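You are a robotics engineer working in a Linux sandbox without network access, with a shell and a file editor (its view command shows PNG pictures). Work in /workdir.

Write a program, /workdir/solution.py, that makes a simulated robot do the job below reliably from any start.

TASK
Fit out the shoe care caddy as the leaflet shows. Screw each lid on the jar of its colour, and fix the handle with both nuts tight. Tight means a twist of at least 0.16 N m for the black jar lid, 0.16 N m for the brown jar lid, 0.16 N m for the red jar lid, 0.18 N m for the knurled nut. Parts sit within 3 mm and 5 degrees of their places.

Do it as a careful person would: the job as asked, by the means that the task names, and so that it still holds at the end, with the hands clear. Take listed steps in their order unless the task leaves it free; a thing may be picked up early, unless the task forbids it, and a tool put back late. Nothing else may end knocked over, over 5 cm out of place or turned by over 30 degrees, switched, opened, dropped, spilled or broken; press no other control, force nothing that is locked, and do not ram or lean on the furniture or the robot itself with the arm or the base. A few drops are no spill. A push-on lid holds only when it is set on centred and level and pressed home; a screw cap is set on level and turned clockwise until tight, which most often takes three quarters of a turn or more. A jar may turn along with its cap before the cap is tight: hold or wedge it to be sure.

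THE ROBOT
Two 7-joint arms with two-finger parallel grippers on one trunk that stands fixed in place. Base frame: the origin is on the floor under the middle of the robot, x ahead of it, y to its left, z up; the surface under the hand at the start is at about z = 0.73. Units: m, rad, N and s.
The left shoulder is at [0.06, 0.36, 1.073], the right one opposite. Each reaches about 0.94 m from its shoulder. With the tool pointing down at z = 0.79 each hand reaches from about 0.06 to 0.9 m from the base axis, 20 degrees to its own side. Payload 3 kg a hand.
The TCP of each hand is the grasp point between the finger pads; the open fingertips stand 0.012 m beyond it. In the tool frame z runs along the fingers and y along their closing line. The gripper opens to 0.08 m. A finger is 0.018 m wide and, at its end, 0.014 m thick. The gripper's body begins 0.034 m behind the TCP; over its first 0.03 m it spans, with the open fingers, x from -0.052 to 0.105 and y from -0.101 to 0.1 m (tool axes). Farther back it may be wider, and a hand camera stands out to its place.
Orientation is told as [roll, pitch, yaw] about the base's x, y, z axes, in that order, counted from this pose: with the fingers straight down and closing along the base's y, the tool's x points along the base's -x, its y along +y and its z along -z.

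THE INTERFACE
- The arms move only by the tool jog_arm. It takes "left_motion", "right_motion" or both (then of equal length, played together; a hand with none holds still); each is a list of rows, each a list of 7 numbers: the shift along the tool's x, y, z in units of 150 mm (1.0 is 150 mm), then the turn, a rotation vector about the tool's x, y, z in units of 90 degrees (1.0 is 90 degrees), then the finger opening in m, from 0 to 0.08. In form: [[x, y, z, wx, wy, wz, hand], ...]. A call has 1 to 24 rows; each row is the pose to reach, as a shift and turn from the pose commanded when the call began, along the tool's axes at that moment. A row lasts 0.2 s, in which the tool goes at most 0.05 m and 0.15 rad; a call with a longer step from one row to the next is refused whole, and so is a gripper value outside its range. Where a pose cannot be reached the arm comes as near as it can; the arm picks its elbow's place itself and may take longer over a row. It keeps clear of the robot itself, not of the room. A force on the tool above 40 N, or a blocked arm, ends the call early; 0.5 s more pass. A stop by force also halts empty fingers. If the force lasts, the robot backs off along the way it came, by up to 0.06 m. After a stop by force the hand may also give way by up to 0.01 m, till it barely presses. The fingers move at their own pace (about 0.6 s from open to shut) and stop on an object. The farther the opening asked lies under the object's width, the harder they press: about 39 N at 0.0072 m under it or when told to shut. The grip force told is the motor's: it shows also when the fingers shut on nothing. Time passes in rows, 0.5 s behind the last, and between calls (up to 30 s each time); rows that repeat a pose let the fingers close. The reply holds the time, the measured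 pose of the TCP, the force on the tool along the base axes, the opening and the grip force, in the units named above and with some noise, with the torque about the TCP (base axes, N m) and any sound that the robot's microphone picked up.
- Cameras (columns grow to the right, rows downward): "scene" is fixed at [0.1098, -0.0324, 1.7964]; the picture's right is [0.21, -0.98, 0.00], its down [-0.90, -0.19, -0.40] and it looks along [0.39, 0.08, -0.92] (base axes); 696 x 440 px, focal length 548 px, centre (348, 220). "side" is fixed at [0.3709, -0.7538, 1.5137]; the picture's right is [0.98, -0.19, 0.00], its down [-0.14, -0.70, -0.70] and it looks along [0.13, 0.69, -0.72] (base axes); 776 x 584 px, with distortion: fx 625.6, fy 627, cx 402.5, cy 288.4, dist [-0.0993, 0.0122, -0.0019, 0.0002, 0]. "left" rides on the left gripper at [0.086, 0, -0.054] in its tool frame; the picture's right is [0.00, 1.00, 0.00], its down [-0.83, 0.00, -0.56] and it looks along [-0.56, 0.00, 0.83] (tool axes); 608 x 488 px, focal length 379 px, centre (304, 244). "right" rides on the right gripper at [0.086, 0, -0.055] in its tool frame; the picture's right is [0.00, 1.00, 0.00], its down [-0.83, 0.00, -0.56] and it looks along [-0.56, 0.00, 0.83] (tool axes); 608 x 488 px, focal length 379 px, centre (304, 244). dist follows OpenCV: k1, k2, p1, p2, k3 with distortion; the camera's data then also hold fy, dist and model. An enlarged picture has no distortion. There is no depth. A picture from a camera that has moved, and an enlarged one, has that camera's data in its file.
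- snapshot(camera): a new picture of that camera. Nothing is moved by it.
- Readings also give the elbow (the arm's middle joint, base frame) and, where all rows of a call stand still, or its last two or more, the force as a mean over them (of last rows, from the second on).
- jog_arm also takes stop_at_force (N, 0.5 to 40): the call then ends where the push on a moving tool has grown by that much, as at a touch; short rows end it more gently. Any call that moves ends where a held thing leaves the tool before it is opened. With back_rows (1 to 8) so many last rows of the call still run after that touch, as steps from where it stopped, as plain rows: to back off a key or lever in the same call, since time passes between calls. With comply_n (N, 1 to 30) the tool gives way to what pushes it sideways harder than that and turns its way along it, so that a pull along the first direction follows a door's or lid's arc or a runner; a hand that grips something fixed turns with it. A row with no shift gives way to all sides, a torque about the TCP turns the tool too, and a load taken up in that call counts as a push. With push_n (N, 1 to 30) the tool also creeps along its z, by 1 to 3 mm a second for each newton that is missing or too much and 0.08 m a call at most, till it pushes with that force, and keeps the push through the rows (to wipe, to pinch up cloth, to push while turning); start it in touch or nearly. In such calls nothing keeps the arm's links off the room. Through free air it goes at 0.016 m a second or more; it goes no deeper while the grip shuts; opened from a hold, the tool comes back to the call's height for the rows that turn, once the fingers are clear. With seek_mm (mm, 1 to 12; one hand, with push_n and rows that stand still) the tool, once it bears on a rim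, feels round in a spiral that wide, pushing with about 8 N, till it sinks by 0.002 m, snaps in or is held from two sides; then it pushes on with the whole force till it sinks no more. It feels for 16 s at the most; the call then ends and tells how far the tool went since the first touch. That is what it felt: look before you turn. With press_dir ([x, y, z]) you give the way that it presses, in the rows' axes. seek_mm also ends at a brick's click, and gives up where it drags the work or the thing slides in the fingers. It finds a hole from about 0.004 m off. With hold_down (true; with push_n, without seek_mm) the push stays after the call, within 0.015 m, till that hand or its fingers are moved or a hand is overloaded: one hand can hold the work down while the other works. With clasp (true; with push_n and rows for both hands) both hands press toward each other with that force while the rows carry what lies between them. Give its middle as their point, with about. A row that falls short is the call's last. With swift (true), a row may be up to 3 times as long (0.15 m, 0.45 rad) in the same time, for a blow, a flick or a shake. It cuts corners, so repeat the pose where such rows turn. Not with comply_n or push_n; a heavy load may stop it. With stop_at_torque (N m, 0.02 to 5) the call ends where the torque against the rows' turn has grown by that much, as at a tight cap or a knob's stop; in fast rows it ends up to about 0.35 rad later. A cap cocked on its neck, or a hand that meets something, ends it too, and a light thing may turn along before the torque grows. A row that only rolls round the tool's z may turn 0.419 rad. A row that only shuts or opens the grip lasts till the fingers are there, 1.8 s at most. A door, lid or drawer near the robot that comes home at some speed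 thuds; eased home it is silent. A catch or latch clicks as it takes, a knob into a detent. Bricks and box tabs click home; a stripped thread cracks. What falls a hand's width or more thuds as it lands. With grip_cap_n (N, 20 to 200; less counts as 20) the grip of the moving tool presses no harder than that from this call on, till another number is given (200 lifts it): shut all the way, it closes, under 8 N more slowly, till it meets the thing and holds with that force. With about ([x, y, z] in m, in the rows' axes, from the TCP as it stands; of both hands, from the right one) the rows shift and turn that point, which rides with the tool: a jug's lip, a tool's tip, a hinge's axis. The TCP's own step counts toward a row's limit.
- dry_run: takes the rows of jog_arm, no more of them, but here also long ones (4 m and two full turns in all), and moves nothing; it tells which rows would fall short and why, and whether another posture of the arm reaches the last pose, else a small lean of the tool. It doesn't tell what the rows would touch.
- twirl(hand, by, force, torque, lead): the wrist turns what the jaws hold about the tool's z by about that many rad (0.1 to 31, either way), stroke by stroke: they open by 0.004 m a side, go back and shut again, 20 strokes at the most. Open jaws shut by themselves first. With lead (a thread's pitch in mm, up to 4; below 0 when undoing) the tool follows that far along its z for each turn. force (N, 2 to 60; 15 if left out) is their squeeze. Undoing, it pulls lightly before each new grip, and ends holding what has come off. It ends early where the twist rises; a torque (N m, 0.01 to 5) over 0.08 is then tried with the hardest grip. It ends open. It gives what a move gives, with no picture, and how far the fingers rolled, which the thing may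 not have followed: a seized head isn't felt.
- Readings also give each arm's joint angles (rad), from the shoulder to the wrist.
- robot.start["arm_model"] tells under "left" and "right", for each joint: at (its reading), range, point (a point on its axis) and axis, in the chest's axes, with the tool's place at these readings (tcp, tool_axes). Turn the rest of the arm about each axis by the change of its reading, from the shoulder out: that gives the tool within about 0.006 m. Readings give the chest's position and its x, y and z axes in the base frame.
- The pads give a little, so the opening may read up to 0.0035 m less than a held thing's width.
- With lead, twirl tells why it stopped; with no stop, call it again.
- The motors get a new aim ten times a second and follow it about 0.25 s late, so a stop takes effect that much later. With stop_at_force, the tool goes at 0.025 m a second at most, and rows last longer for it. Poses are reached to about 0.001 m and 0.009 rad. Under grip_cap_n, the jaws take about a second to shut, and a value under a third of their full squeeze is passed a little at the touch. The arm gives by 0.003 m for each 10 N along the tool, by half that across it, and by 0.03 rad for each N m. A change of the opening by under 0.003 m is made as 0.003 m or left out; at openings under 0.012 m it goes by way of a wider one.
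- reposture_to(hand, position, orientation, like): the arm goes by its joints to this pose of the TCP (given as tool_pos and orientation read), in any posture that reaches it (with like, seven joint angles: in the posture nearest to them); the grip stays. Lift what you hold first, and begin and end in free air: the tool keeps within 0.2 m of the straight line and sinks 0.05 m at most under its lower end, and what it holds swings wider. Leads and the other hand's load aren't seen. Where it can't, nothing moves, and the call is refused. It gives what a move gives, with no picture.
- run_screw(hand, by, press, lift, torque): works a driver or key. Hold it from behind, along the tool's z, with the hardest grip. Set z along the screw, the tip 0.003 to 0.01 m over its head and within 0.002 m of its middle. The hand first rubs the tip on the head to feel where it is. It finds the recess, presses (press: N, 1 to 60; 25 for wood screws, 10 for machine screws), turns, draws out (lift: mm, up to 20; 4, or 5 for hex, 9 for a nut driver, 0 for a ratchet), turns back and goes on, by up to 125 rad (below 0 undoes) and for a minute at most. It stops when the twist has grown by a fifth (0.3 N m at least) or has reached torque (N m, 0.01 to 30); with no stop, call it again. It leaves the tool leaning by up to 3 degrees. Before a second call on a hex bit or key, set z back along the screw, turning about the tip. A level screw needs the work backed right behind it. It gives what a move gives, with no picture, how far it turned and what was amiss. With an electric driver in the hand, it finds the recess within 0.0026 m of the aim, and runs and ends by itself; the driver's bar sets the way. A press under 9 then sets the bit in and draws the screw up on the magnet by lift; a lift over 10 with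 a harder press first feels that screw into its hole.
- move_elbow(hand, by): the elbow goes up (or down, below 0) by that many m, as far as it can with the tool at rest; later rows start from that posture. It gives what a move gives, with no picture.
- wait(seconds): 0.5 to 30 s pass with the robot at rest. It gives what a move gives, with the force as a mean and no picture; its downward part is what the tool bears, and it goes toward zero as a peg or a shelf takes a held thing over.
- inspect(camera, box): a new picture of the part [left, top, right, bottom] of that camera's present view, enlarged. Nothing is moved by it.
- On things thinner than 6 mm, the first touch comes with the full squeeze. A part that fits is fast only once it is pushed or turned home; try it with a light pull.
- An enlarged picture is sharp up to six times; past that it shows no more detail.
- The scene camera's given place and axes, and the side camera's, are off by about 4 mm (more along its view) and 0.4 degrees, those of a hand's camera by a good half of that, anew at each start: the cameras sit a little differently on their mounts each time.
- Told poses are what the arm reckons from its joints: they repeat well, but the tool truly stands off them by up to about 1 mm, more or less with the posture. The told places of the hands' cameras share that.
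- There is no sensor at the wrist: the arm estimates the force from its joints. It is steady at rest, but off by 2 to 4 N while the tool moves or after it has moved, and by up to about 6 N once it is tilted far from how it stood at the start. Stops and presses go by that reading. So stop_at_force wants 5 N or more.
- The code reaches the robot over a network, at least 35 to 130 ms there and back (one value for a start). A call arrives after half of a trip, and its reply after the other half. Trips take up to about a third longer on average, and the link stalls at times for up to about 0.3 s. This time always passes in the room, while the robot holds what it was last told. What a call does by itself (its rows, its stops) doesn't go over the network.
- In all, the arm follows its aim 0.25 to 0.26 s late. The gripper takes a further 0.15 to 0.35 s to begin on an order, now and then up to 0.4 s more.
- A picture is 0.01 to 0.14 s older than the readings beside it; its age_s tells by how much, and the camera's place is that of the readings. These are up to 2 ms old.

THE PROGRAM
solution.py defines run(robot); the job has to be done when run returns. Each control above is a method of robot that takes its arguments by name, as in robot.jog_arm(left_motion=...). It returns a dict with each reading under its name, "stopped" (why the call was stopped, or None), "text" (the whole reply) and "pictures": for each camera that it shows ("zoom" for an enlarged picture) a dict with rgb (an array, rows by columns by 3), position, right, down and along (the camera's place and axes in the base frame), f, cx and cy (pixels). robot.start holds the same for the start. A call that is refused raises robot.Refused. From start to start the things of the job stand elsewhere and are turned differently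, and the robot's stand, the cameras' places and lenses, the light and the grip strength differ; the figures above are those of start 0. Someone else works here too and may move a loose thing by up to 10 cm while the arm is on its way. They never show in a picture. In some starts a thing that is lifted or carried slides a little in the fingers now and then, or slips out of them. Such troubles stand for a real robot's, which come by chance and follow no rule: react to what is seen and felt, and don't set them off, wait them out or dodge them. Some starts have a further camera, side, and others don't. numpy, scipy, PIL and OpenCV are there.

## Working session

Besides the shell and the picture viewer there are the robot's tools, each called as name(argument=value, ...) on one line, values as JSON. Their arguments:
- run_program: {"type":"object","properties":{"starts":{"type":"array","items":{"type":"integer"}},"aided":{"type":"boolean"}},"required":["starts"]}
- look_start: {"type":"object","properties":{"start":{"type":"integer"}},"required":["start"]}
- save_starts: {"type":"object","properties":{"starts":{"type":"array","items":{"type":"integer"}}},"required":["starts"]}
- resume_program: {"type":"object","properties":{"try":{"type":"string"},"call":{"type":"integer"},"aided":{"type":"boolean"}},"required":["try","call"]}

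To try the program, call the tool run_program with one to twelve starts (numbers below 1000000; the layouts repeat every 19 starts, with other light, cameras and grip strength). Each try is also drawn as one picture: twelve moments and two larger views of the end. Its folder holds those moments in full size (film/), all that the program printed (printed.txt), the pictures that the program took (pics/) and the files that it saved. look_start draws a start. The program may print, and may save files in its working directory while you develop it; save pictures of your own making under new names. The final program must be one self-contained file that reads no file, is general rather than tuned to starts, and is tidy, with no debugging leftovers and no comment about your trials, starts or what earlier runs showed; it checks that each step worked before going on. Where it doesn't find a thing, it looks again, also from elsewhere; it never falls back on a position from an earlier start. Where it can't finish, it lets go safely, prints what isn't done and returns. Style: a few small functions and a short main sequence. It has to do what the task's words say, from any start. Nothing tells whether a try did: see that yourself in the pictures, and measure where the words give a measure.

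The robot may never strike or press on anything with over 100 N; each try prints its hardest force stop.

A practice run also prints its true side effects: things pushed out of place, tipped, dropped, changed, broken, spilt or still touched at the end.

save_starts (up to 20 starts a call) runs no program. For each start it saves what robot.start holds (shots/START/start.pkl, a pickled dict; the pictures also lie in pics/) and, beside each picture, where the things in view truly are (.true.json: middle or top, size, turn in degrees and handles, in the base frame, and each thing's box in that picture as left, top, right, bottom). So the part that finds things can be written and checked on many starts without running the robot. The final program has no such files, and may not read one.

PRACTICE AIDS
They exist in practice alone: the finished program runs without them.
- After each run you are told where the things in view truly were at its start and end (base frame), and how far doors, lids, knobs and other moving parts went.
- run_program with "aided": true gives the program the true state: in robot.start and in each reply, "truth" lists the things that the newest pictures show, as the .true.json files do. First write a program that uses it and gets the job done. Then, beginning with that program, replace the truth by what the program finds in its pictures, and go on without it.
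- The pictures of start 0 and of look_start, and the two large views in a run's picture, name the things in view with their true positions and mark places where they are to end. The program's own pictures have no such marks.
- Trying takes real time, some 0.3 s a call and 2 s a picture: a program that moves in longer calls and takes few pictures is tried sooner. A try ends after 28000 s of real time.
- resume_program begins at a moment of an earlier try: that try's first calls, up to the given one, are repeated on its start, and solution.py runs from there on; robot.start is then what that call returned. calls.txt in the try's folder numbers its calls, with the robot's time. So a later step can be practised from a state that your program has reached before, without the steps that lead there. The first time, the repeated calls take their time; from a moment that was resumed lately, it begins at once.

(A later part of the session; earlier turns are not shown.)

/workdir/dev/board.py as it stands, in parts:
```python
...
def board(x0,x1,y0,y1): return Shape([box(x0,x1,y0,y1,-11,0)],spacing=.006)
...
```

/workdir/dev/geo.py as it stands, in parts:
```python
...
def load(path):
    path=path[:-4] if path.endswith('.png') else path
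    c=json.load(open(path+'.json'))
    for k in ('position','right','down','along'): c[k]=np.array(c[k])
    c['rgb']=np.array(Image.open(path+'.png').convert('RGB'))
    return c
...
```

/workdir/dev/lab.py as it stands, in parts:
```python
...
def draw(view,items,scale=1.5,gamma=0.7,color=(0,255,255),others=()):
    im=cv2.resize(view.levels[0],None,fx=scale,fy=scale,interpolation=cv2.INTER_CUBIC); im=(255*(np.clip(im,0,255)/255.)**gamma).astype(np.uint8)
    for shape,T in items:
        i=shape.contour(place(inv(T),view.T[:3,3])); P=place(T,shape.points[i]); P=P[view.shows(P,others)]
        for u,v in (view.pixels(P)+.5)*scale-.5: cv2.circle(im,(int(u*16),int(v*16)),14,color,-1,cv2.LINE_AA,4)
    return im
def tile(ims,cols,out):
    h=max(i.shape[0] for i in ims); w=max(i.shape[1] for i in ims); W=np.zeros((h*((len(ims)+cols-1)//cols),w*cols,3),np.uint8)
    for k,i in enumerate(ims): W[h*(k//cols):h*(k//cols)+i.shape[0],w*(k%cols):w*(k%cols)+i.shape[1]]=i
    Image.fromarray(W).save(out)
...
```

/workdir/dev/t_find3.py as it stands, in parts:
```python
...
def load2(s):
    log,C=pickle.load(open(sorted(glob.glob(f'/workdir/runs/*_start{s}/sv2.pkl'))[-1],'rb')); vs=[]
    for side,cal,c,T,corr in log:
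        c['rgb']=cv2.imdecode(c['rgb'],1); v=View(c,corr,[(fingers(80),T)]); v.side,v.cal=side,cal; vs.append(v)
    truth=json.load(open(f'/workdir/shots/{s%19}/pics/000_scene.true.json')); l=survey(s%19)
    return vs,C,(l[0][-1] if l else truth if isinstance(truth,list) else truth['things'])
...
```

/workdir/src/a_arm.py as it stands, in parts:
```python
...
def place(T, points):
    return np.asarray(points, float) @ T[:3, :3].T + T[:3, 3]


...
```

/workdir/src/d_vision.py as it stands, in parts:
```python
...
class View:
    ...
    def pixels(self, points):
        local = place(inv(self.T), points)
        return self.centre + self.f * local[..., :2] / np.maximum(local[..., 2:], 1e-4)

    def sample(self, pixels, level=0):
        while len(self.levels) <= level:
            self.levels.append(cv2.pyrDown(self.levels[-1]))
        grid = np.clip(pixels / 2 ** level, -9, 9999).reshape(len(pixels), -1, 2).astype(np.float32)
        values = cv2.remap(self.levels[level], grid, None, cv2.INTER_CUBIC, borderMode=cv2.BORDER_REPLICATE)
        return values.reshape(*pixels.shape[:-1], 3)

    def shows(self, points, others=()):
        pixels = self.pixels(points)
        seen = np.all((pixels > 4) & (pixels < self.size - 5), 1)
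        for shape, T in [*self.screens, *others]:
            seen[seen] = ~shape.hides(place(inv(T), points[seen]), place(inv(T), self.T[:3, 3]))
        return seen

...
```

run_program(starts=[20,29,30,31,32,37,26])

```text
start 20: the program ran to its end; ended at 95 s after 73 calls; force stops 0; side effects: none; picture: runs/022_start20/film.png
truly, at the start (base frame, m): long divider middle [0.441, -0.059, 0.763], turned -90.0 degrees; short divider middle [0.473, -0.264, 0.763], turned -90.0 degrees; short divider middle [0.473, -0.306, 0.763], turned -90.0 degrees; short divider middle [0.473, -0.348, 0.763], turned -90.0 degrees; black cream jar middle [0.63, 0.348, 0.761], turned -96.0 degrees; black cream dauber middle [0.388, -0.284, 0.789], turned -90.0 degrees; brown cream jar middle [0.538, 0.286, 0.766], turned -90.0 degrees; brown cream dauber middle [0.388, -0.339, 0.789], turned -90.0 degrees; red cream jar middle [0.436, 0.271, 0.766], turned -80.0 degrees; red cream dauber middle [0.388, -0.394, 0.789], turned -90.0 degrees; dauber block middle [0.558, -0.304, 0.763], turned -90.0 degrees; shine sponge middle [0.701, -0.067, 0.76], turned 63.0 degrees; horsehair brush middle [0.573, -0.411, 0.763], turned 0.0 degrees; caddy handle middle [0.385, -0.059, 0.748], turned -90.0 degrees; black jar lid middle [0.667, 0.205, 0.748], turned -173.0 degrees; brown jar lid middle [0.528, 0.159, 0.748], turned -105.0 degrees
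truly, at the end (base frame, m): long divider middle [0.441, -0.059, 0.763], turned -90.0 degrees; short divider middle [0.473, -0.264, 0.763], turned -90.0 degrees; short divider middle [0.473, -0.306, 0.763], turned -90.0 degrees; short divider middle [0.473, -0.348, 0.763], turned -90.0 degrees; black cream jar middle [0.63, 0.348, 0.761], turned -96.0 degrees; black cream dauber middle [0.388, -0.284, 0.789], turned -90.0 degrees; brown cream jar middle [0.538, 0.286, 0.766], turned -90.0 degrees; brown cream dauber middle [0.388, -0.339, 0.789], turned -90.0 degrees; red cream jar middle [0.436, 0.271, 0.766], turned -80.0 degrees; red cream dauber middle [0.388, -0.394, 0.789], turned -90.0 degrees; dauber block middle [0.558, -0.304, 0.763], turned -90.0 degrees; shine sponge middle [0.701, -0.067, 0.76], turned 63.0 degrees; horsehair brush middle [0.573, -0.411, 0.763], turned 0.0 degrees; caddy handle middle [0.385, -0.059, 0.748], turned -90.0 degrees; black jar lid middle [0.667, 0.205, 0.748], turned -173.0 degrees; brown jar lid middle [0.528, 0.159, 0.748], turned -105.0 degrees
5 5; 5 5; 50.3

start 29: the program ran to its end; ended at 97 s after 73 calls; force stops 0; side effects: none; picture: runs/022_start29/film.png
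truly, at the start (base frame, m): long divider middle [0.491, -0.059, 0.763], turned -90.0 degrees; short divider middle [0.523, -0.264, 0.763], turned -90.0 degrees; short divider middle [0.523, -0.306, 0.763], turned -90.0 degrees; short divider middle [0.523, -0.348, 0.763], turned -90.0 degrees; black cream jar middle [0.745, 0.303, 0.761], turned 34.0 degrees; black cream dauber middle [0.438, -0.284, 0.789], turned -90.0 degrees; brown cream jar middle [0.591, 0.325, 0.766], turned -50.0 degrees; brown cream dauber middle [0.438, -0.339, 0.789], turned -90.0 degrees; red cream jar middle [0.5, 0.305, 0.766], turned 76.0 degrees; red cream dauber middle [0.438, -0.394, 0.789], turned -90.0 degrees; dauber block middle [0.777, -0.069, 0.752], turned -151.0 degrees; shine sponge middle [0.749, -0.295, 0.76], turned 7.0 degrees; horsehair brush middle [0.652, -0.406, 0.763], turned -6.0 degrees; caddy handle middle [0.435, -0.059, 0.748], turned -90.0 degrees; black jar lid middle [0.709, 0.152, 0.748], turned -113.0 degrees; brown jar lid middle [0.588, 0.186, 0.748], turned -90.0 degrees
truly, at the end (base frame, m): long divider middle [0.491, -0.059, 0.763], turned -90.0 degrees; short divider middle [0.523, -0.264, 0.763], turned -90.0 degrees; short divider middle [0.523, -0.306, 0.763], turned -90.0 degrees; short divider middle [0.523, -0.348, 0.763], turned -90.0 degrees; black cream jar middle [0.745, 0.303, 0.761], turned 34.0 degrees; black cream dauber middle [0.438, -0.284, 0.789], turned -90.0 degrees; brown cream jar middle [0.591, 0.325, 0.766], turned -50.0 degrees; brown cream dauber middle [0.438, -0.339, 0.789], turned -90.0 degrees; red cream jar middle [0.5, 0.305, 0.766], turned 76.0 degrees; red cream dauber middle [0.438, -0.394, 0.789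], turned -90.0 degrees; dauber block middle [0.777, -0.069, 0.752], turned -151.0 degrees; shine sponge middle [0.749, -0.295, 0.76], turned 7.0 degrees; horsehair brush middle [0.652, -0.406, 0.763], turned -6.0 degrees; caddy handle middle [0.435, -0.059, 0.748], turned -90.0 degrees; black jar lid middle [0.709, 0.152, 0.748], turned -113.0 degrees; brown jar lid middle [0.588, 0.186, 0.748], turned -90.0 degrees
5 5; 5 5; 51.7

start 30: the program ran to its end; ended at 95 s after 73 calls; force stops 0; side effects: none; picture: runs/022_start30/film.png
truly, at the start (base frame, m): long divider middle [0.391, -0.059, 0.763], turned -90.0 degrees; short divider middle [0.423, -0.264, 0.763], turned -90.0 degrees; short divider middle [0.423, -0.306, 0.763], turned -90.0 degrees; short divider middle [0.423, -0.348, 0.763], turned -90.0 degrees; black cream jar middle [0.578, 0.286, 0.766], turned -90.0 degrees; black cream dauber middle [0.338, -0.284, 0.789], turned -90.0 degrees; brown cream jar middle [0.481, 0.298, 0.766], turned 3.0 degrees; brown cream dauber middle [0.338, -0.339, 0.789], turned -90.0 degrees; red cream jar middle [0.389, 0.318, 0.766], turned 37.0 degrees; red cream dauber middle [0.338, -0.394, 0.789], turned -90.0 degrees; dauber block middle [0.435, -0.428, 0.763], turned 2.0 degrees; shine sponge middle [0.653, -0.24, 0.759], turned 88.0 degrees; horsehair brush middle [0.613, -0.413, 0.763], turned 20.0 degrees; caddy handle middle [0.318, -0.09, 0.748], turned -99.0 degrees; black jar lid middle [0.642, 0.074, 0.743], turned 18.0 degrees; brown jar lid middle [0.488, 0.186, 0.748], turned -90.0 degrees
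truly, at the end (base frame, m): long divider middle [0.391, -0.059, 0.763], turned -90.0 degrees; short divider middle [0.423, -0.264, 0.763], turned -90.0 degrees; short divider middle [0.423, -0.306, 0.763], turned -90.0 degrees; short divider middle [0.423, -0.348, 0.763], turned -90.0 degrees; black cream jar middle [0.578, 0.286, 0.766], turned -90.0 degrees; black cream dauber middle [0.338, -0.284, 0.789], turned -90.0 degrees; brown cream jar middle [0.481, 0.298, 0.766], turned 3.0 degrees; brown cream dauber middle [0.338, -0.339, 0.789], turned -90.0 degrees; red cream jar middle [0.389, 0.318, 0.766], turned 37.0 degrees; red cream dauber middle [0.338, -0.394, 0.789], turned -90.0 degrees; dauber block middle [0.435, -0.428, 0.763], turned 2.0 degrees; shine sponge middle [0.653, -0.24, 0.759], turned 88.0 degrees; horsehair brush middle [0.613, -0.413, 0.763], turned 20.0 degrees; caddy handle middle [0.318, -0.09, 0.748], turned -99.0 degrees; black jar lid middle [0.642, 0.074, 0.743], turned 18.0 degrees; brown jar lid middle [0.488, 0.186, 0.748], turned -90.0 degrees
5 5; 5 5; 50.5

start 31: the program ran to its end; ended at 97 s after 73 calls; force stops 0; side effects: none; picture: runs/022_start31/film.png
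truly, at the start (base frame, m): long divider middle [0.541, -0.059, 0.763], turned -90.0 degrees; short divider middle [0.573, -0.264, 0.763], turned -90.0 degrees; short divider middle [0.573, -0.306, 0.763], turned -90.0 degrees; short divider middle [0.573, -0.348, 0.763], turned -90.0 degrees; black cream jar middle [0.791, 0.285, 0.761], turned 81.0 degrees; black cream dauber middle [0.488, -0.284, 0.789], turned -90.0 degrees; brown cream jar middle [0.671, 0.267, 0.766], turned -166.0 degrees; brown cream dauber middle [0.488, -0.339, 0.789], turned -90.0 degrees; red cream jar middle [0.486, 0.309, 0.766], turned -55.0 degrees; red cream dauber middle [0.488, -0.394, 0.789], turned -90.0 degrees; dauber block middle [0.658, -0.304, 0.763], turned -90.0 degrees; shine sponge middle [0.8, -0.219, 0.759], turned 1.0 degrees; horsehair brush middle [0.673, -0.411, 0.763], turned 0.0 degrees; caddy handle middle [0.485, -0.059, 0.748], turned -90.0 degrees; black jar lid middle [0.762, 0.158, 0.748], turned 116.0 degrees; brown jar lid middle [0.663, 0.166, 0.748], turned 104.0 degrees
truly, at the end (base frame, m): long divider middle [0.541, -0.059, 0.763], turned -90.0 degrees; short divider middle [0.573, -0.264, 0.763], turned -90.0 degrees; short divider middle [0.573, -0.306, 0.763], turned -90.0 degrees; short divider middle [0.573, -0.348, 0.763], turned -90.0 degrees; black cream jar middle [0.791, 0.285, 0.761], turned 81.0 degrees; black cream dauber middle [0.488, -0.284, 0.789], turned -90.0 degrees; brown cream jar middle [0.671, 0.267, 0.766], turned -166.0 degrees; brown cream dauber middle [0.488, -0.339, 0.789], turned -90.0 degrees; red cream jar middle [0.486, 0.309, 0.766], turned -55.0 degrees; red cream dauber middle [0.488, -0.394, 0.789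], turned -90.0 degrees; dauber block middle [0.658, -0.304, 0.763], turned -90.0 degrees; shine sponge middle [0.8, -0.219, 0.759], turned 1.0 degrees; horsehair brush middle [0.673, -0.411, 0.763], turned 0.0 degrees; caddy handle middle [0.485, -0.059, 0.748], turned -90.0 degrees; black jar lid middle [0.762, 0.158, 0.748], turned 116.0 degrees; brown jar lid middle [0.663, 0.166, 0.748], turned 104.0 degrees
5 5; 5 5; 52.0

start 32: the program ran to its end; ended at 94 s after 73 calls; force stops 0; side effects: none; picture: runs/022_start32/film.png
truly, at the start (base frame, m): long divider middle [0.391, -0.009, 0.763], turned -90.0 degrees; short divider middle [0.423, -0.214, 0.763], turned -90.0 degrees; short divider middle [0.423, -0.256, 0.763], turned -90.0 degrees; short divider middle [0.423, -0.298, 0.763], turned -90.0 degrees; black cream jar middle [0.644, 0.315, 0.761], turned -153.0 degrees; black cream dauber middle [0.338, -0.234, 0.789], turned -90.0 degrees; brown cream jar middle [0.495, 0.366, 0.766], turned 44.0 degrees; brown cream dauber middle [0.338, -0.289, 0.789], turned -90.0 degrees; red cream jar middle [0.398, 0.336, 0.766], turned -90.0 degrees; red cream dauber middle [0.338, -0.344, 0.789], turned -90.0 degrees; dauber block middle [0.508, -0.254, 0.763], turned -90.0 degrees; shine sponge middle [0.668, -0.112, 0.754], turned -124.0 degrees; horsehair brush middle [0.523, -0.361, 0.763], turned 0.0 degrees; caddy handle middle [0.333, 0.015, 0.748], turned -90.0 degrees; black jar lid middle [0.585, 0.193, 0.748], turned -14.0 degrees; brown jar lid middle [0.488, 0.236, 0.748], turned -90.0 degrees
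truly, at the end (base frame, m): long divider middle [0.391, -0.009, 0.763], turned -90.0 degrees; short divider middle [0.423, -0.214, 0.763], turned -90.0 degrees; short divider middle [0.423, -0.256, 0.763], turned -90.0 degrees; short divider middle [0.423, -0.298, 0.763], turned -90.0 degrees; black cream jar middle [0.644, 0.315, 0.761], turned -153.0 degrees; black cream dauber middle [0.338, -0.234, 0.789], turned -90.0 degrees; brown cream jar middle [0.495, 0.366, 0.766], turned 44.0 degrees; brown cream dauber middle [0.338, -0.289, 0.789], turned -90.0 degrees; red cream jar middle [0.398, 0.336, 0.766], turned -90.0 degrees; red cream dauber middle [0.338, -0.344, 0.789], turned -90.0 degrees; dauber block middle [0.508, -0.254, 0.763], turned -90.0 degrees; shine sponge middle [0.668, -0.112, 0.754], turned -124.0 degrees; horsehair brush middle [0.523, -0.361, 0.763], turned 0.0 degrees; caddy handle middle [0.333, 0.015, 0.748], turned -90.0 degrees; black jar lid middle [0.585, 0.193, 0.748], turned -14.0 degrees; brown jar lid middle [0.488, 0.236, 0.748], turned -90.0 degrees
5 5; 5 5; 49.6

start 37: the program ran to its end; ended at 100 s after 73 calls; force stops 0; side effects: none; picture: runs/022_start37/film.png
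truly, at the start (base frame, m): long divider middle [0.541, -0.059, 0.763], turned -90.0 degrees; short divider middle [0.573, -0.264, 0.763], turned -90.0 degrees; short divider middle [0.573, -0.306, 0.763], turned -90.0 degrees; short divider middle [0.573, -0.348, 0.763], turned -90.0 degrees; black cream jar middle [0.714, 0.311, 0.766], turned 160.0 degrees; black cream dauber middle [0.488, -0.284, 0.789], turned -90.0 degrees; brown cream jar middle [0.638, 0.286, 0.766], turned -90.0 degrees; brown cream dauber middle [0.488, -0.339, 0.789], turned -90.0 degrees; red cream jar middle [0.555, 0.263, 0.766], turned -176.0 degrees; red cream dauber middle [0.488, -0.394, 0.789], turned -90.0 degrees; dauber block middle [0.752, -0.425, 0.763], turned 84.0 degrees; shine sponge middle [0.791, -0.277, 0.761], turned -166.0 degrees; horsehair brush middle [0.601, -0.413, 0.763], turned -8.0 degrees; caddy handle middle [0.485, -0.059, 0.748], turned -90.0 degrees; black jar lid middle [0.779, 0.216, 0.746], turned -95.0 degrees; brown jar lid middle [0.641, 0.151, 0.748], turned 164.0 degrees
truly, at the end (base frame, m): long divider middle [0.541, -0.059, 0.763], turned -90.0 degrees; short divider middle [0.573, -0.264, 0.763], turned -90.0 degrees; short divider middle [0.573, -0.306, 0.763], turned -90.0 degrees; short divider middle [0.573, -0.348, 0.763], turned -90.0 degrees; black cream jar middle [0.714, 0.311, 0.766], turned 160.0 degrees; black cream dauber middle [0.488, -0.284, 0.789], turned -90.0 degrees; brown cream jar middle [0.638, 0.286, 0.766], turned -90.0 degrees; brown cream dauber middle [0.488, -0.339, 0.789], turned -90.0 degrees; red cream jar middle [0.555, 0.263, 0.766], turned -176.0 degrees; red cream dauber middle [0.488, -0.394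, 0.789], turned -90.0 degrees; dauber block middle [0.752, -0.425, 0.763], turned 84.0 degrees; shine sponge middle [0.791, -0.277, 0.761], turned -166.0 degrees; horsehair brush middle [0.601, -0.413, 0.763], turned -8.0 degrees; caddy handle middle [0.485, -0.059, 0.748], turned -90.0 degrees; black jar lid middle [0.779, 0.216, 0.746], turned -95.0 degrees; brown jar lid middle [0.641, 0.151, 0.748], turned 164.0 degrees
5 5; 5 5; 53.8

start 26: the program ran to its end; ended at 96 s after 73 calls; force stops 0; side effects: none; picture: runs/022_start26/film.png
truly, at the start (base frame, m): long divider middle [0.341, -0.109, 0.763], turned -90.0 degrees; short divider middle [0.373, -0.314, 0.763], turned -90.0 degrees; short divider middle [0.373, -0.356, 0.763], turned -90.0 degrees; short divider middle [0.373, -0.398, 0.763], turned -90.0 degrees; black cream jar middle [0.532, 0.195, 0.766], turned -90.0 degrees; black cream dauber middle [0.288, -0.334, 0.789], turned -90.0 degrees; brown cream jar middle [0.438, 0.236, 0.766], turned -90.0 degrees; brown cream dauber middle [0.288, -0.389, 0.789], turned -90.0 degrees; red cream jar middle [0.257, 0.268, 0.766], turned 175.0 degrees; red cream dauber middle [0.288, -0.444, 0.789], turned -90.0 degrees; dauber block middle [0.639, -0.243, 0.752], turned 90.0 degrees; shine sponge middle [0.489, -0.367, 0.765], turned -39.0 degrees; horsehair brush middle [0.473, -0.461, 0.763], turned 0.0 degrees; caddy handle middle [0.285, -0.109, 0.748], turned -90.0 degrees; black jar lid middle [0.592, 0.095, 0.743], turned 112.0 degrees; brown jar lid middle [0.448, 0.113, 0.748], turned 75.0 degrees
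truly, at the end (base frame, m): long divider middle [0.341, -0.109, 0.763], turned -90.0 degrees; short divider middle [0.373, -0.314, 0.763], turned -90.0 degrees; short divider middle [0.373, -0.356, 0.763], turned -90.0 degrees; short divider middle [0.373, -0.398, 0.763], turned -90.0 degrees; black cream jar middle [0.532, 0.195, 0.766], turned -90.0 degrees; black cream dauber middle [0.288, -0.334, 0.789], turned -90.0 degrees; brown cream jar middle [0.438, 0.236, 0.766], turned -90.0 degrees; brown cream dauber middle [0.288, -0.389, 0.789], turned -90.0 degrees; red cream jar middle [0.257, 0.268, 0.766], turned 175.0 degrees; red cream dauber middle [0.288, -0.444, 0.789], turned -90.0 degrees; dauber block middle [0.639, -0.243, 0.752], turned 90.0 degrees; shine sponge middle [0.489, -0.367, 0.765], turned -39.0 degrees; horsehair brush middle [0.473, -0.461, 0.763], turned 0.0 degrees; caddy handle middle [0.285, -0.109, 0.748], turned -90.0 degrees; black jar lid middle [0.592, 0.095, 0.743], turned 112.0 degrees; brown jar lid middle [0.448, 0.113, 0.748], turned 75.0 degrees
5 5; 5 5; 52.0
```

```bash
cd /workdir/dev; export OMP_NUM_THREADS=1; (python3 t_find3.py 20 29 30 31 > /tmp/a.txt 2>&1 &  python3 t_find3.py 32 37 26 > /tmp/b.txt 2>&1; wait); cat /tmp/a.txt /tmp/b.txt
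```

```text
20 61 HAN 77 |46 ; LON 69 |45 ; BRU 78 |40 ; BLO 76 |42 ; JAR 76 74 67t |38 ; LID 84? 84 81 |35 ; SPO 40? |40 ; DAU 62 62 55 |29 ; SHO 74 45?t 45? |43 ; NUT 75? 47?t |39
29 56 HAN 82 |44 ; LON 73 |47 ; BRU 89 |42 ; BLO 83 |37 ; JAR 77 77 75t |45 ; LID 83? 82 55t |43 ; SPO 44t |42 ; DAU 65 65 59 |53 ; SHO 73 72 68 |44 ; NUT 74? 68? |58
30 58 HAN 85 |55 ; LON 78 ; BRU 87 |43 ; BLO 84 |36 ; JAR 79 75 73 |36 ; LID 85? 85 82t |37 ; SPO 69t |40 ; DAU 64 62 56 |35 ; SHO 74 71 68 |36 ; NUT 77? 72? |41
31 56 HAN 91 |56 ; LON 81 ; BRU 87 |40 ; BLO 87 |46 ; JAR 83 82t 82 |39 ; LID 90? 89 86 |44 ; SPO 71t |45 ; DAU 68 67 58 |37 ; SHO 76 74 71 |61 ; NUT 82? 47?t |46
32 61 HAN 79 |51 ; LON 68 |46 ; BRU 88 |43 ; BLO 81 |46 ; JAR 82 79t 77 |41 ; LID 79 76? 76 |41 ; SPO 61 |43 ; DAU 64 64 59 |33 ; SHO 78 71 68 |46 ; NUT 70? 66? |47
37 56 HAN 73 |46 ; LON 67 |42 ; BRU 82 |36 ; BLO 73 |35 ; JAR 76 76 74 |41 ; LID 75 73? 68t |37 ; SPO 52t |42 ; DAU 63 60 57 |36 ; SHO 68 63 60 |42 ; NUT 72? 55?t |52
26 55 HAN 80 |56 ; LON 73 ; BRU 87 |35 ; BLO 83 |38 ; JAR 82 78 77 |37 ; LID 77 73t 73?t |39 ; SPO 68 |42 ; DAU 59 57 56 |42 ; SHO 73 70 68 |50 ; NUT 76? 66? |57
```

```bash
cd /workdir/dev && cat > t_show.py <<'E'
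from t_find3 import *
ims=[]
for a in sys.argv[1:]:
    s,idx=a.split(':'); s=int(s)
    vs,C,truth=load2(s); items=[(globals()[k],T) for k,T in pickle.load(open(f'/tmp/found_{s}.pkl','rb')) if k!='CADDY']
    ims+=[draw(vs[int(i)],items,1.0) for i in idx.split(',')]
tile(ims,3,'/workdir/pics/a.png')
E
python3 t_show.py 20:7,8,17 31:17,18 37:17 29:7,17,18
```

```text
(no output)
```

View /workdir/pics/a.png

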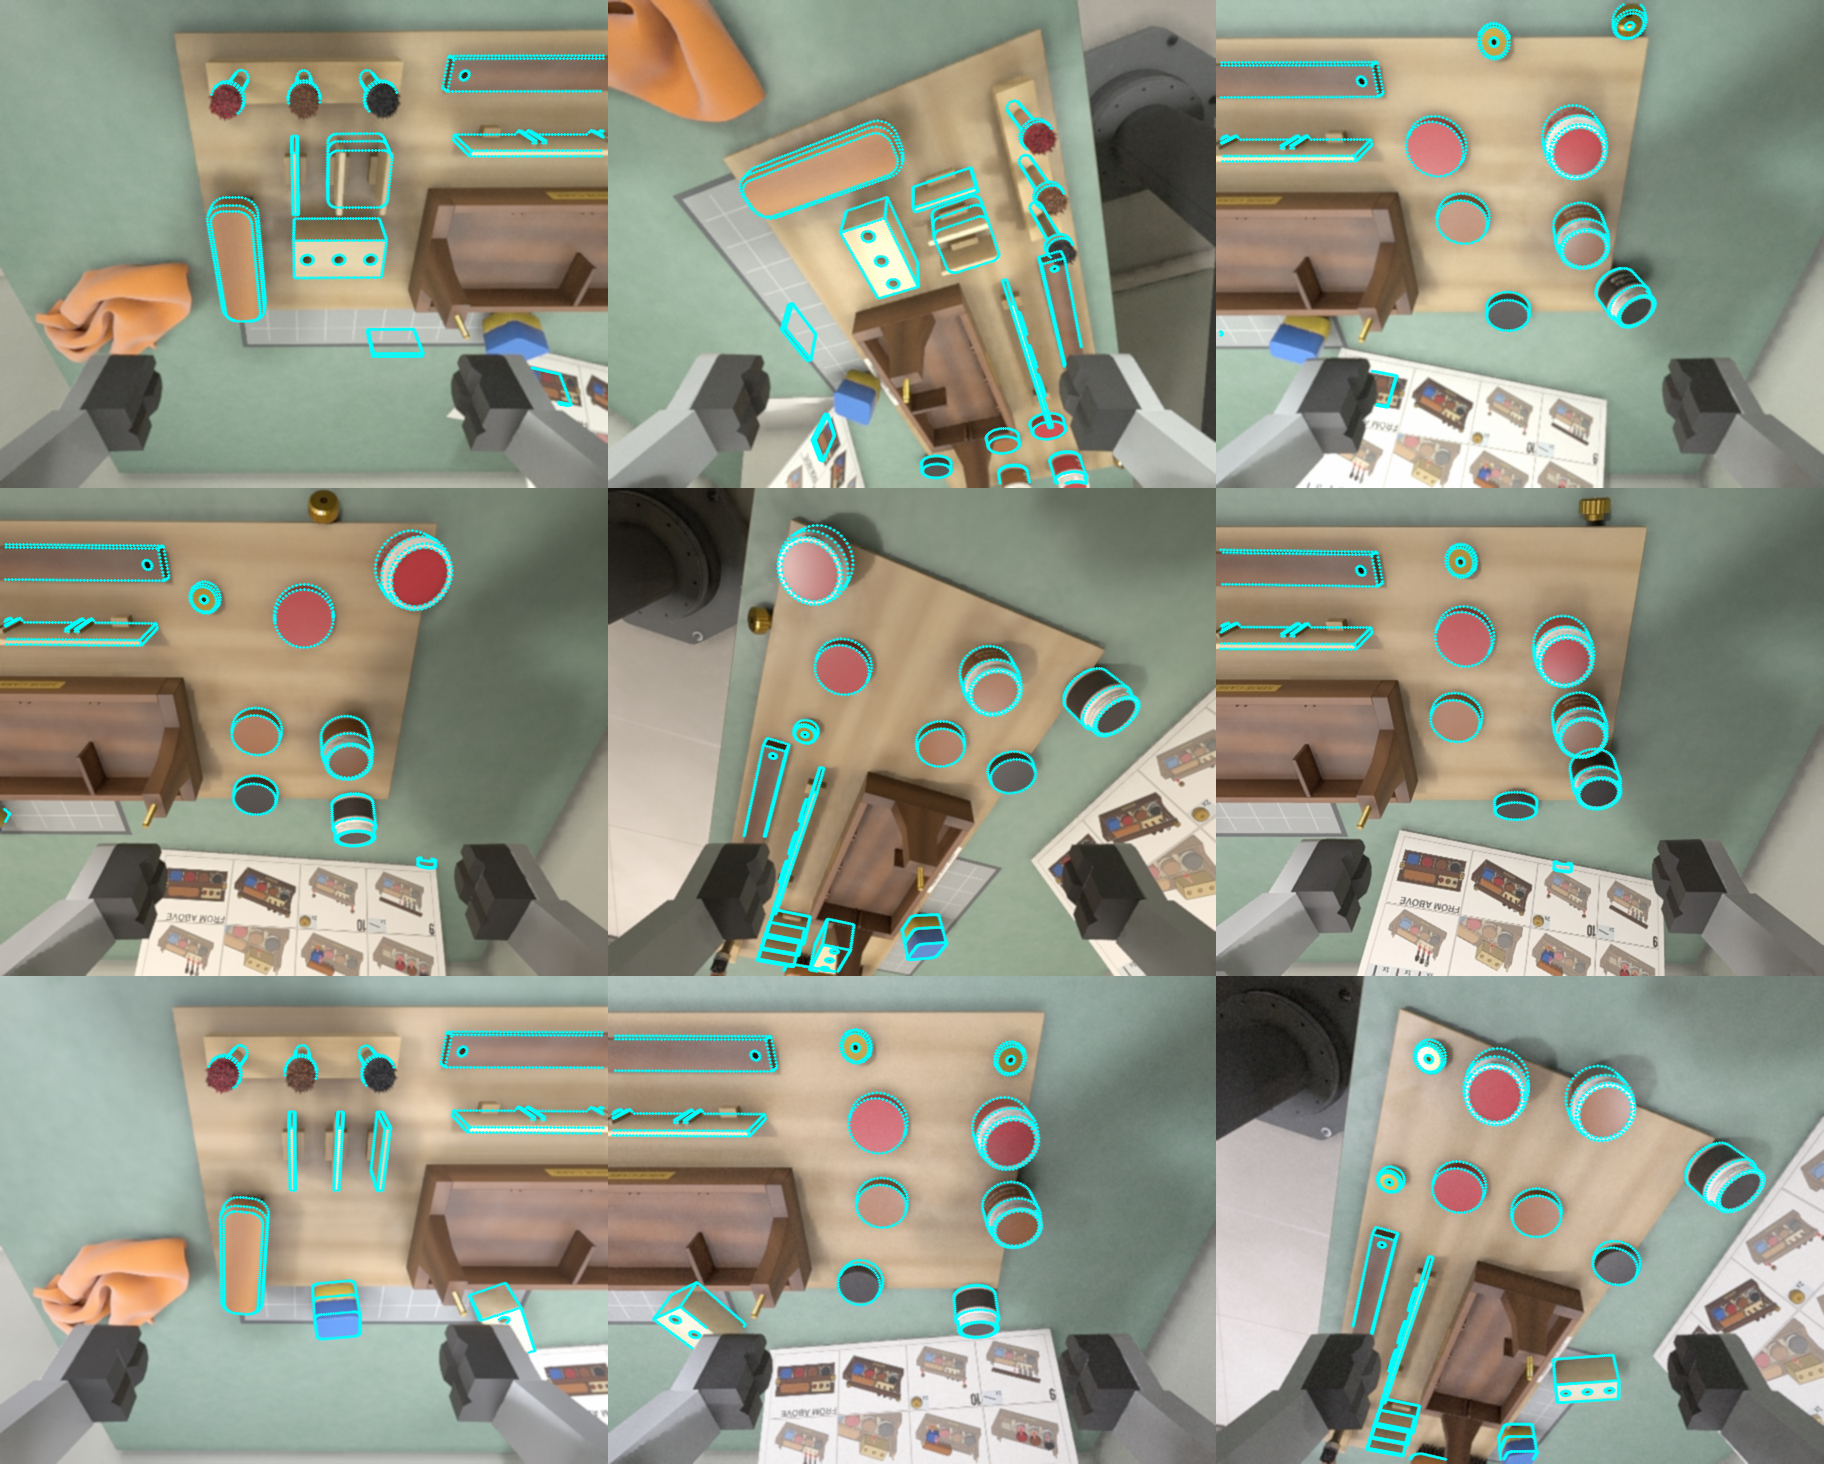

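```bash
cd /workdir/dev && cat > t_col.py <<'E'
from t_find3 import *
def chroma(rgb): l=np.log(np.maximum(rgb,0)+4); return np.stack([l[...,0]-l[...,1],l[...,2]-l[...,1],l[...,1]],-1)
for s in (23,20,29,30,31,32,37,26):
    vs,C,truth=load2(s); items=pickle.load(open(f'/tmp/found_{s}.pkl','rb')); things=[(globals()[k],T) for k,T in items]
    grid=place(C,np.c_[np.mgrid[-.2:.1:.02,-.38:.38:.02].reshape(2,-1).T,np.zeros(16*38)[:len(np.mgrid[-.2:.1:.02,-.38:.38:.02].reshape(2,-1).T)]])
    for v in vs: v.board=np.median(chroma(v.sample(v.pixels(grid[v.shows(grid,things)]))),0)
    print(s,'board sd',[np.std([v.board for v in vs if v.side==sd],0).round(2) for sd in('right','left')],vs[0].board.round(2),vs[-1].board.round(2))
    out=[]
    for k,T in items:
        if k not in('JAR','LID','DAUBER','NUT','SPONGE'): continue
        sh=globals()[k]; r=.008 if k in('NUT',) else .005
        P=place(T,[[r*np.cos(a),r*np.sin(a),sh.high[2]+.0005] for a in np.arange(8)*np.pi/4])
        c=np.array([np.median(chroma(v.sample(v.pixels(P))),0)-v.board for v in vs if v.shows(P,things).all()])
        if len(c)==0: continue
        m=np.median(c,0); out.append(f"{k[:3]}({m[0]*100:.0f},{m[1]*100:.0f},{m[2]*100:.0f})")
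    print('   ',' '.join(out))
E
python3 t_col.py
```

```text
23 board sd [array([0.01, 0.02, 0.06], dtype=float32), array([0.01, 0.02, 0.11], dtype=float32)] [ 0.22 -0.31  4.88] [ 0.18 -0.29  4.96]
    JAR(100,37,-98) JAR(30,-12,-65) JAR(-14,27,-88) LID(-15,30,-88) LID(28,-6,-43) LID(87,37,-76) SPO(-68,89,-12) DAU(72,34,-116) DAU(23,4,-85) DAU(-16,30,-131) NUT(9,-79,-56) NUT(7,-71,-67)
20 board sd [array([0.01, 0.02, 0.06], dtype=float32), array([0.01, 0.02, 0.09], dtype=float32)] [ 0.15 -0.29  4.91] [ 0.14 -0.26  5.12]
    JAR(96,36,-96) JAR(23,1,-38) JAR(-17,24,-112) LID(107,39,-88) LID(31,-13,-41) LID(-15,29,-82) SPO(1,-7,-25) DAU(22,5,-89) DAU(-16,30,-130) DAU(80,34,-131) NUT(6,-75,-8) NUT(9,-81,-63)
29 board sd [array([0.01, 0.02, 0.04], dtype=float32), array([0.01, 0.02, 0.08], dtype=float32)] [ 0.15 -0.21  5.06] [ 0.16 -0.19  5.05]
    JAR(98,37,-110) JAR(32,-14,-55) JAR(-13,26,-83) LID(89,36,-81) LID(21,3,-31) LID(-15,29,-73) SPO(-73,83,-11) DAU(23,2,-104) DAU(-15,30,-138) DAU(77,33,-126) NUT(8,-78,-19) NUT(7,-74,-48)
30 board sd [array([0.01, 0.02, 0.1 ], dtype=float32), array([0.01, 0.03, 0.04], dtype=float32)] [ 0.23 -0.33  4.76] [ 0.22 -0.34  5.02]
    JAR(108,36,-122) JAR(31,-13,-52) JAR(-15,29,-104) LID(85,36,-73) LID(26,-2,-44) LID(-13,27,-102) SPO(-73,88,-20) DAU(23,2,-90) DAU(-13,29,-120) DAU(72,31,-152) NUT(9,-80,-41) NUT(9,-89,-41)
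31 board sd [array([0.01, 0.03, 0.07], dtype=float32), array([0.01, 0.02, 0.1 ], dtype=float32)] [ 0.2  -0.29  4.72] [ 0.2  -0.3   4.94]
    JAR(117,39,-117) JAR(-14,25,-74) JAR(24,-0,-46) LID(77,34,-72) LID(23,1,-24) LID(-15,30,-79) SPO(-75,89,-7) DAU(-16,30,-130) DAU(22,3,-93) DAU(77,33,-130) NUT(9,-81,-14) NUT(-17,20,-24)
32 board sd [array([0.01, 0.03, 0.07], dtype=float32), array([0.01, 0.02, 0.08], dtype=float32)] [ 0.24 -0.34  4.68] [ 0.2  -0.31  4.95]
    JAR(102,36,-106) JAR(-13,26,-80) JAR(29,-11,-53) LID(-16,30,-71) LID(88,35,-79) LID(19,6,-29) SPO(-74,90,-3) DAU(-15,28,-121) DAU(25,-2,-102) DAU(68,32,-116) NUT(8,-79,-45) NUT(9,-81,-25)
37 board sd [array([0.01, 0.02, 0.04], dtype=float32), array([0.01, 0.02, 0.09], dtype=float32)] [ 0.19 -0.28  4.78] [ 0.18 -0.26  4.94]
    JAR(24,0,-37) JAR(100,37,-98) JAR(-15,28,-93) LID(29,-9,-38) LID(86,36,-76) LID(-14,26,-87) SPO(-75,89,-10) DAU(68,32,-141) DAU(22,3,-78) DAU(-16,29,-134) NUT(6,-57,-24) NUT(-16,22,32)
26 board sd [array([0.01, 0.02, 0.08], dtype=float32), array([0.01, 0.02, 0.08], dtype=float32)] [ 0.18 -0.32  4.64] [ 0.21 -0.31  4.91]
    JAR(111,36,-117) JAR(22,3,-35) JAR(-15,29,-92) LID(24,-0,-31) LID(-14,30,-86) LID(100,36,-103) SPO(-53,81,-12) DAU(-16,30,-139) DAU(28,-2,-133) DAU(70,33,-136) NUT(4,-72,-13) NUT(9,-89,-42)
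```

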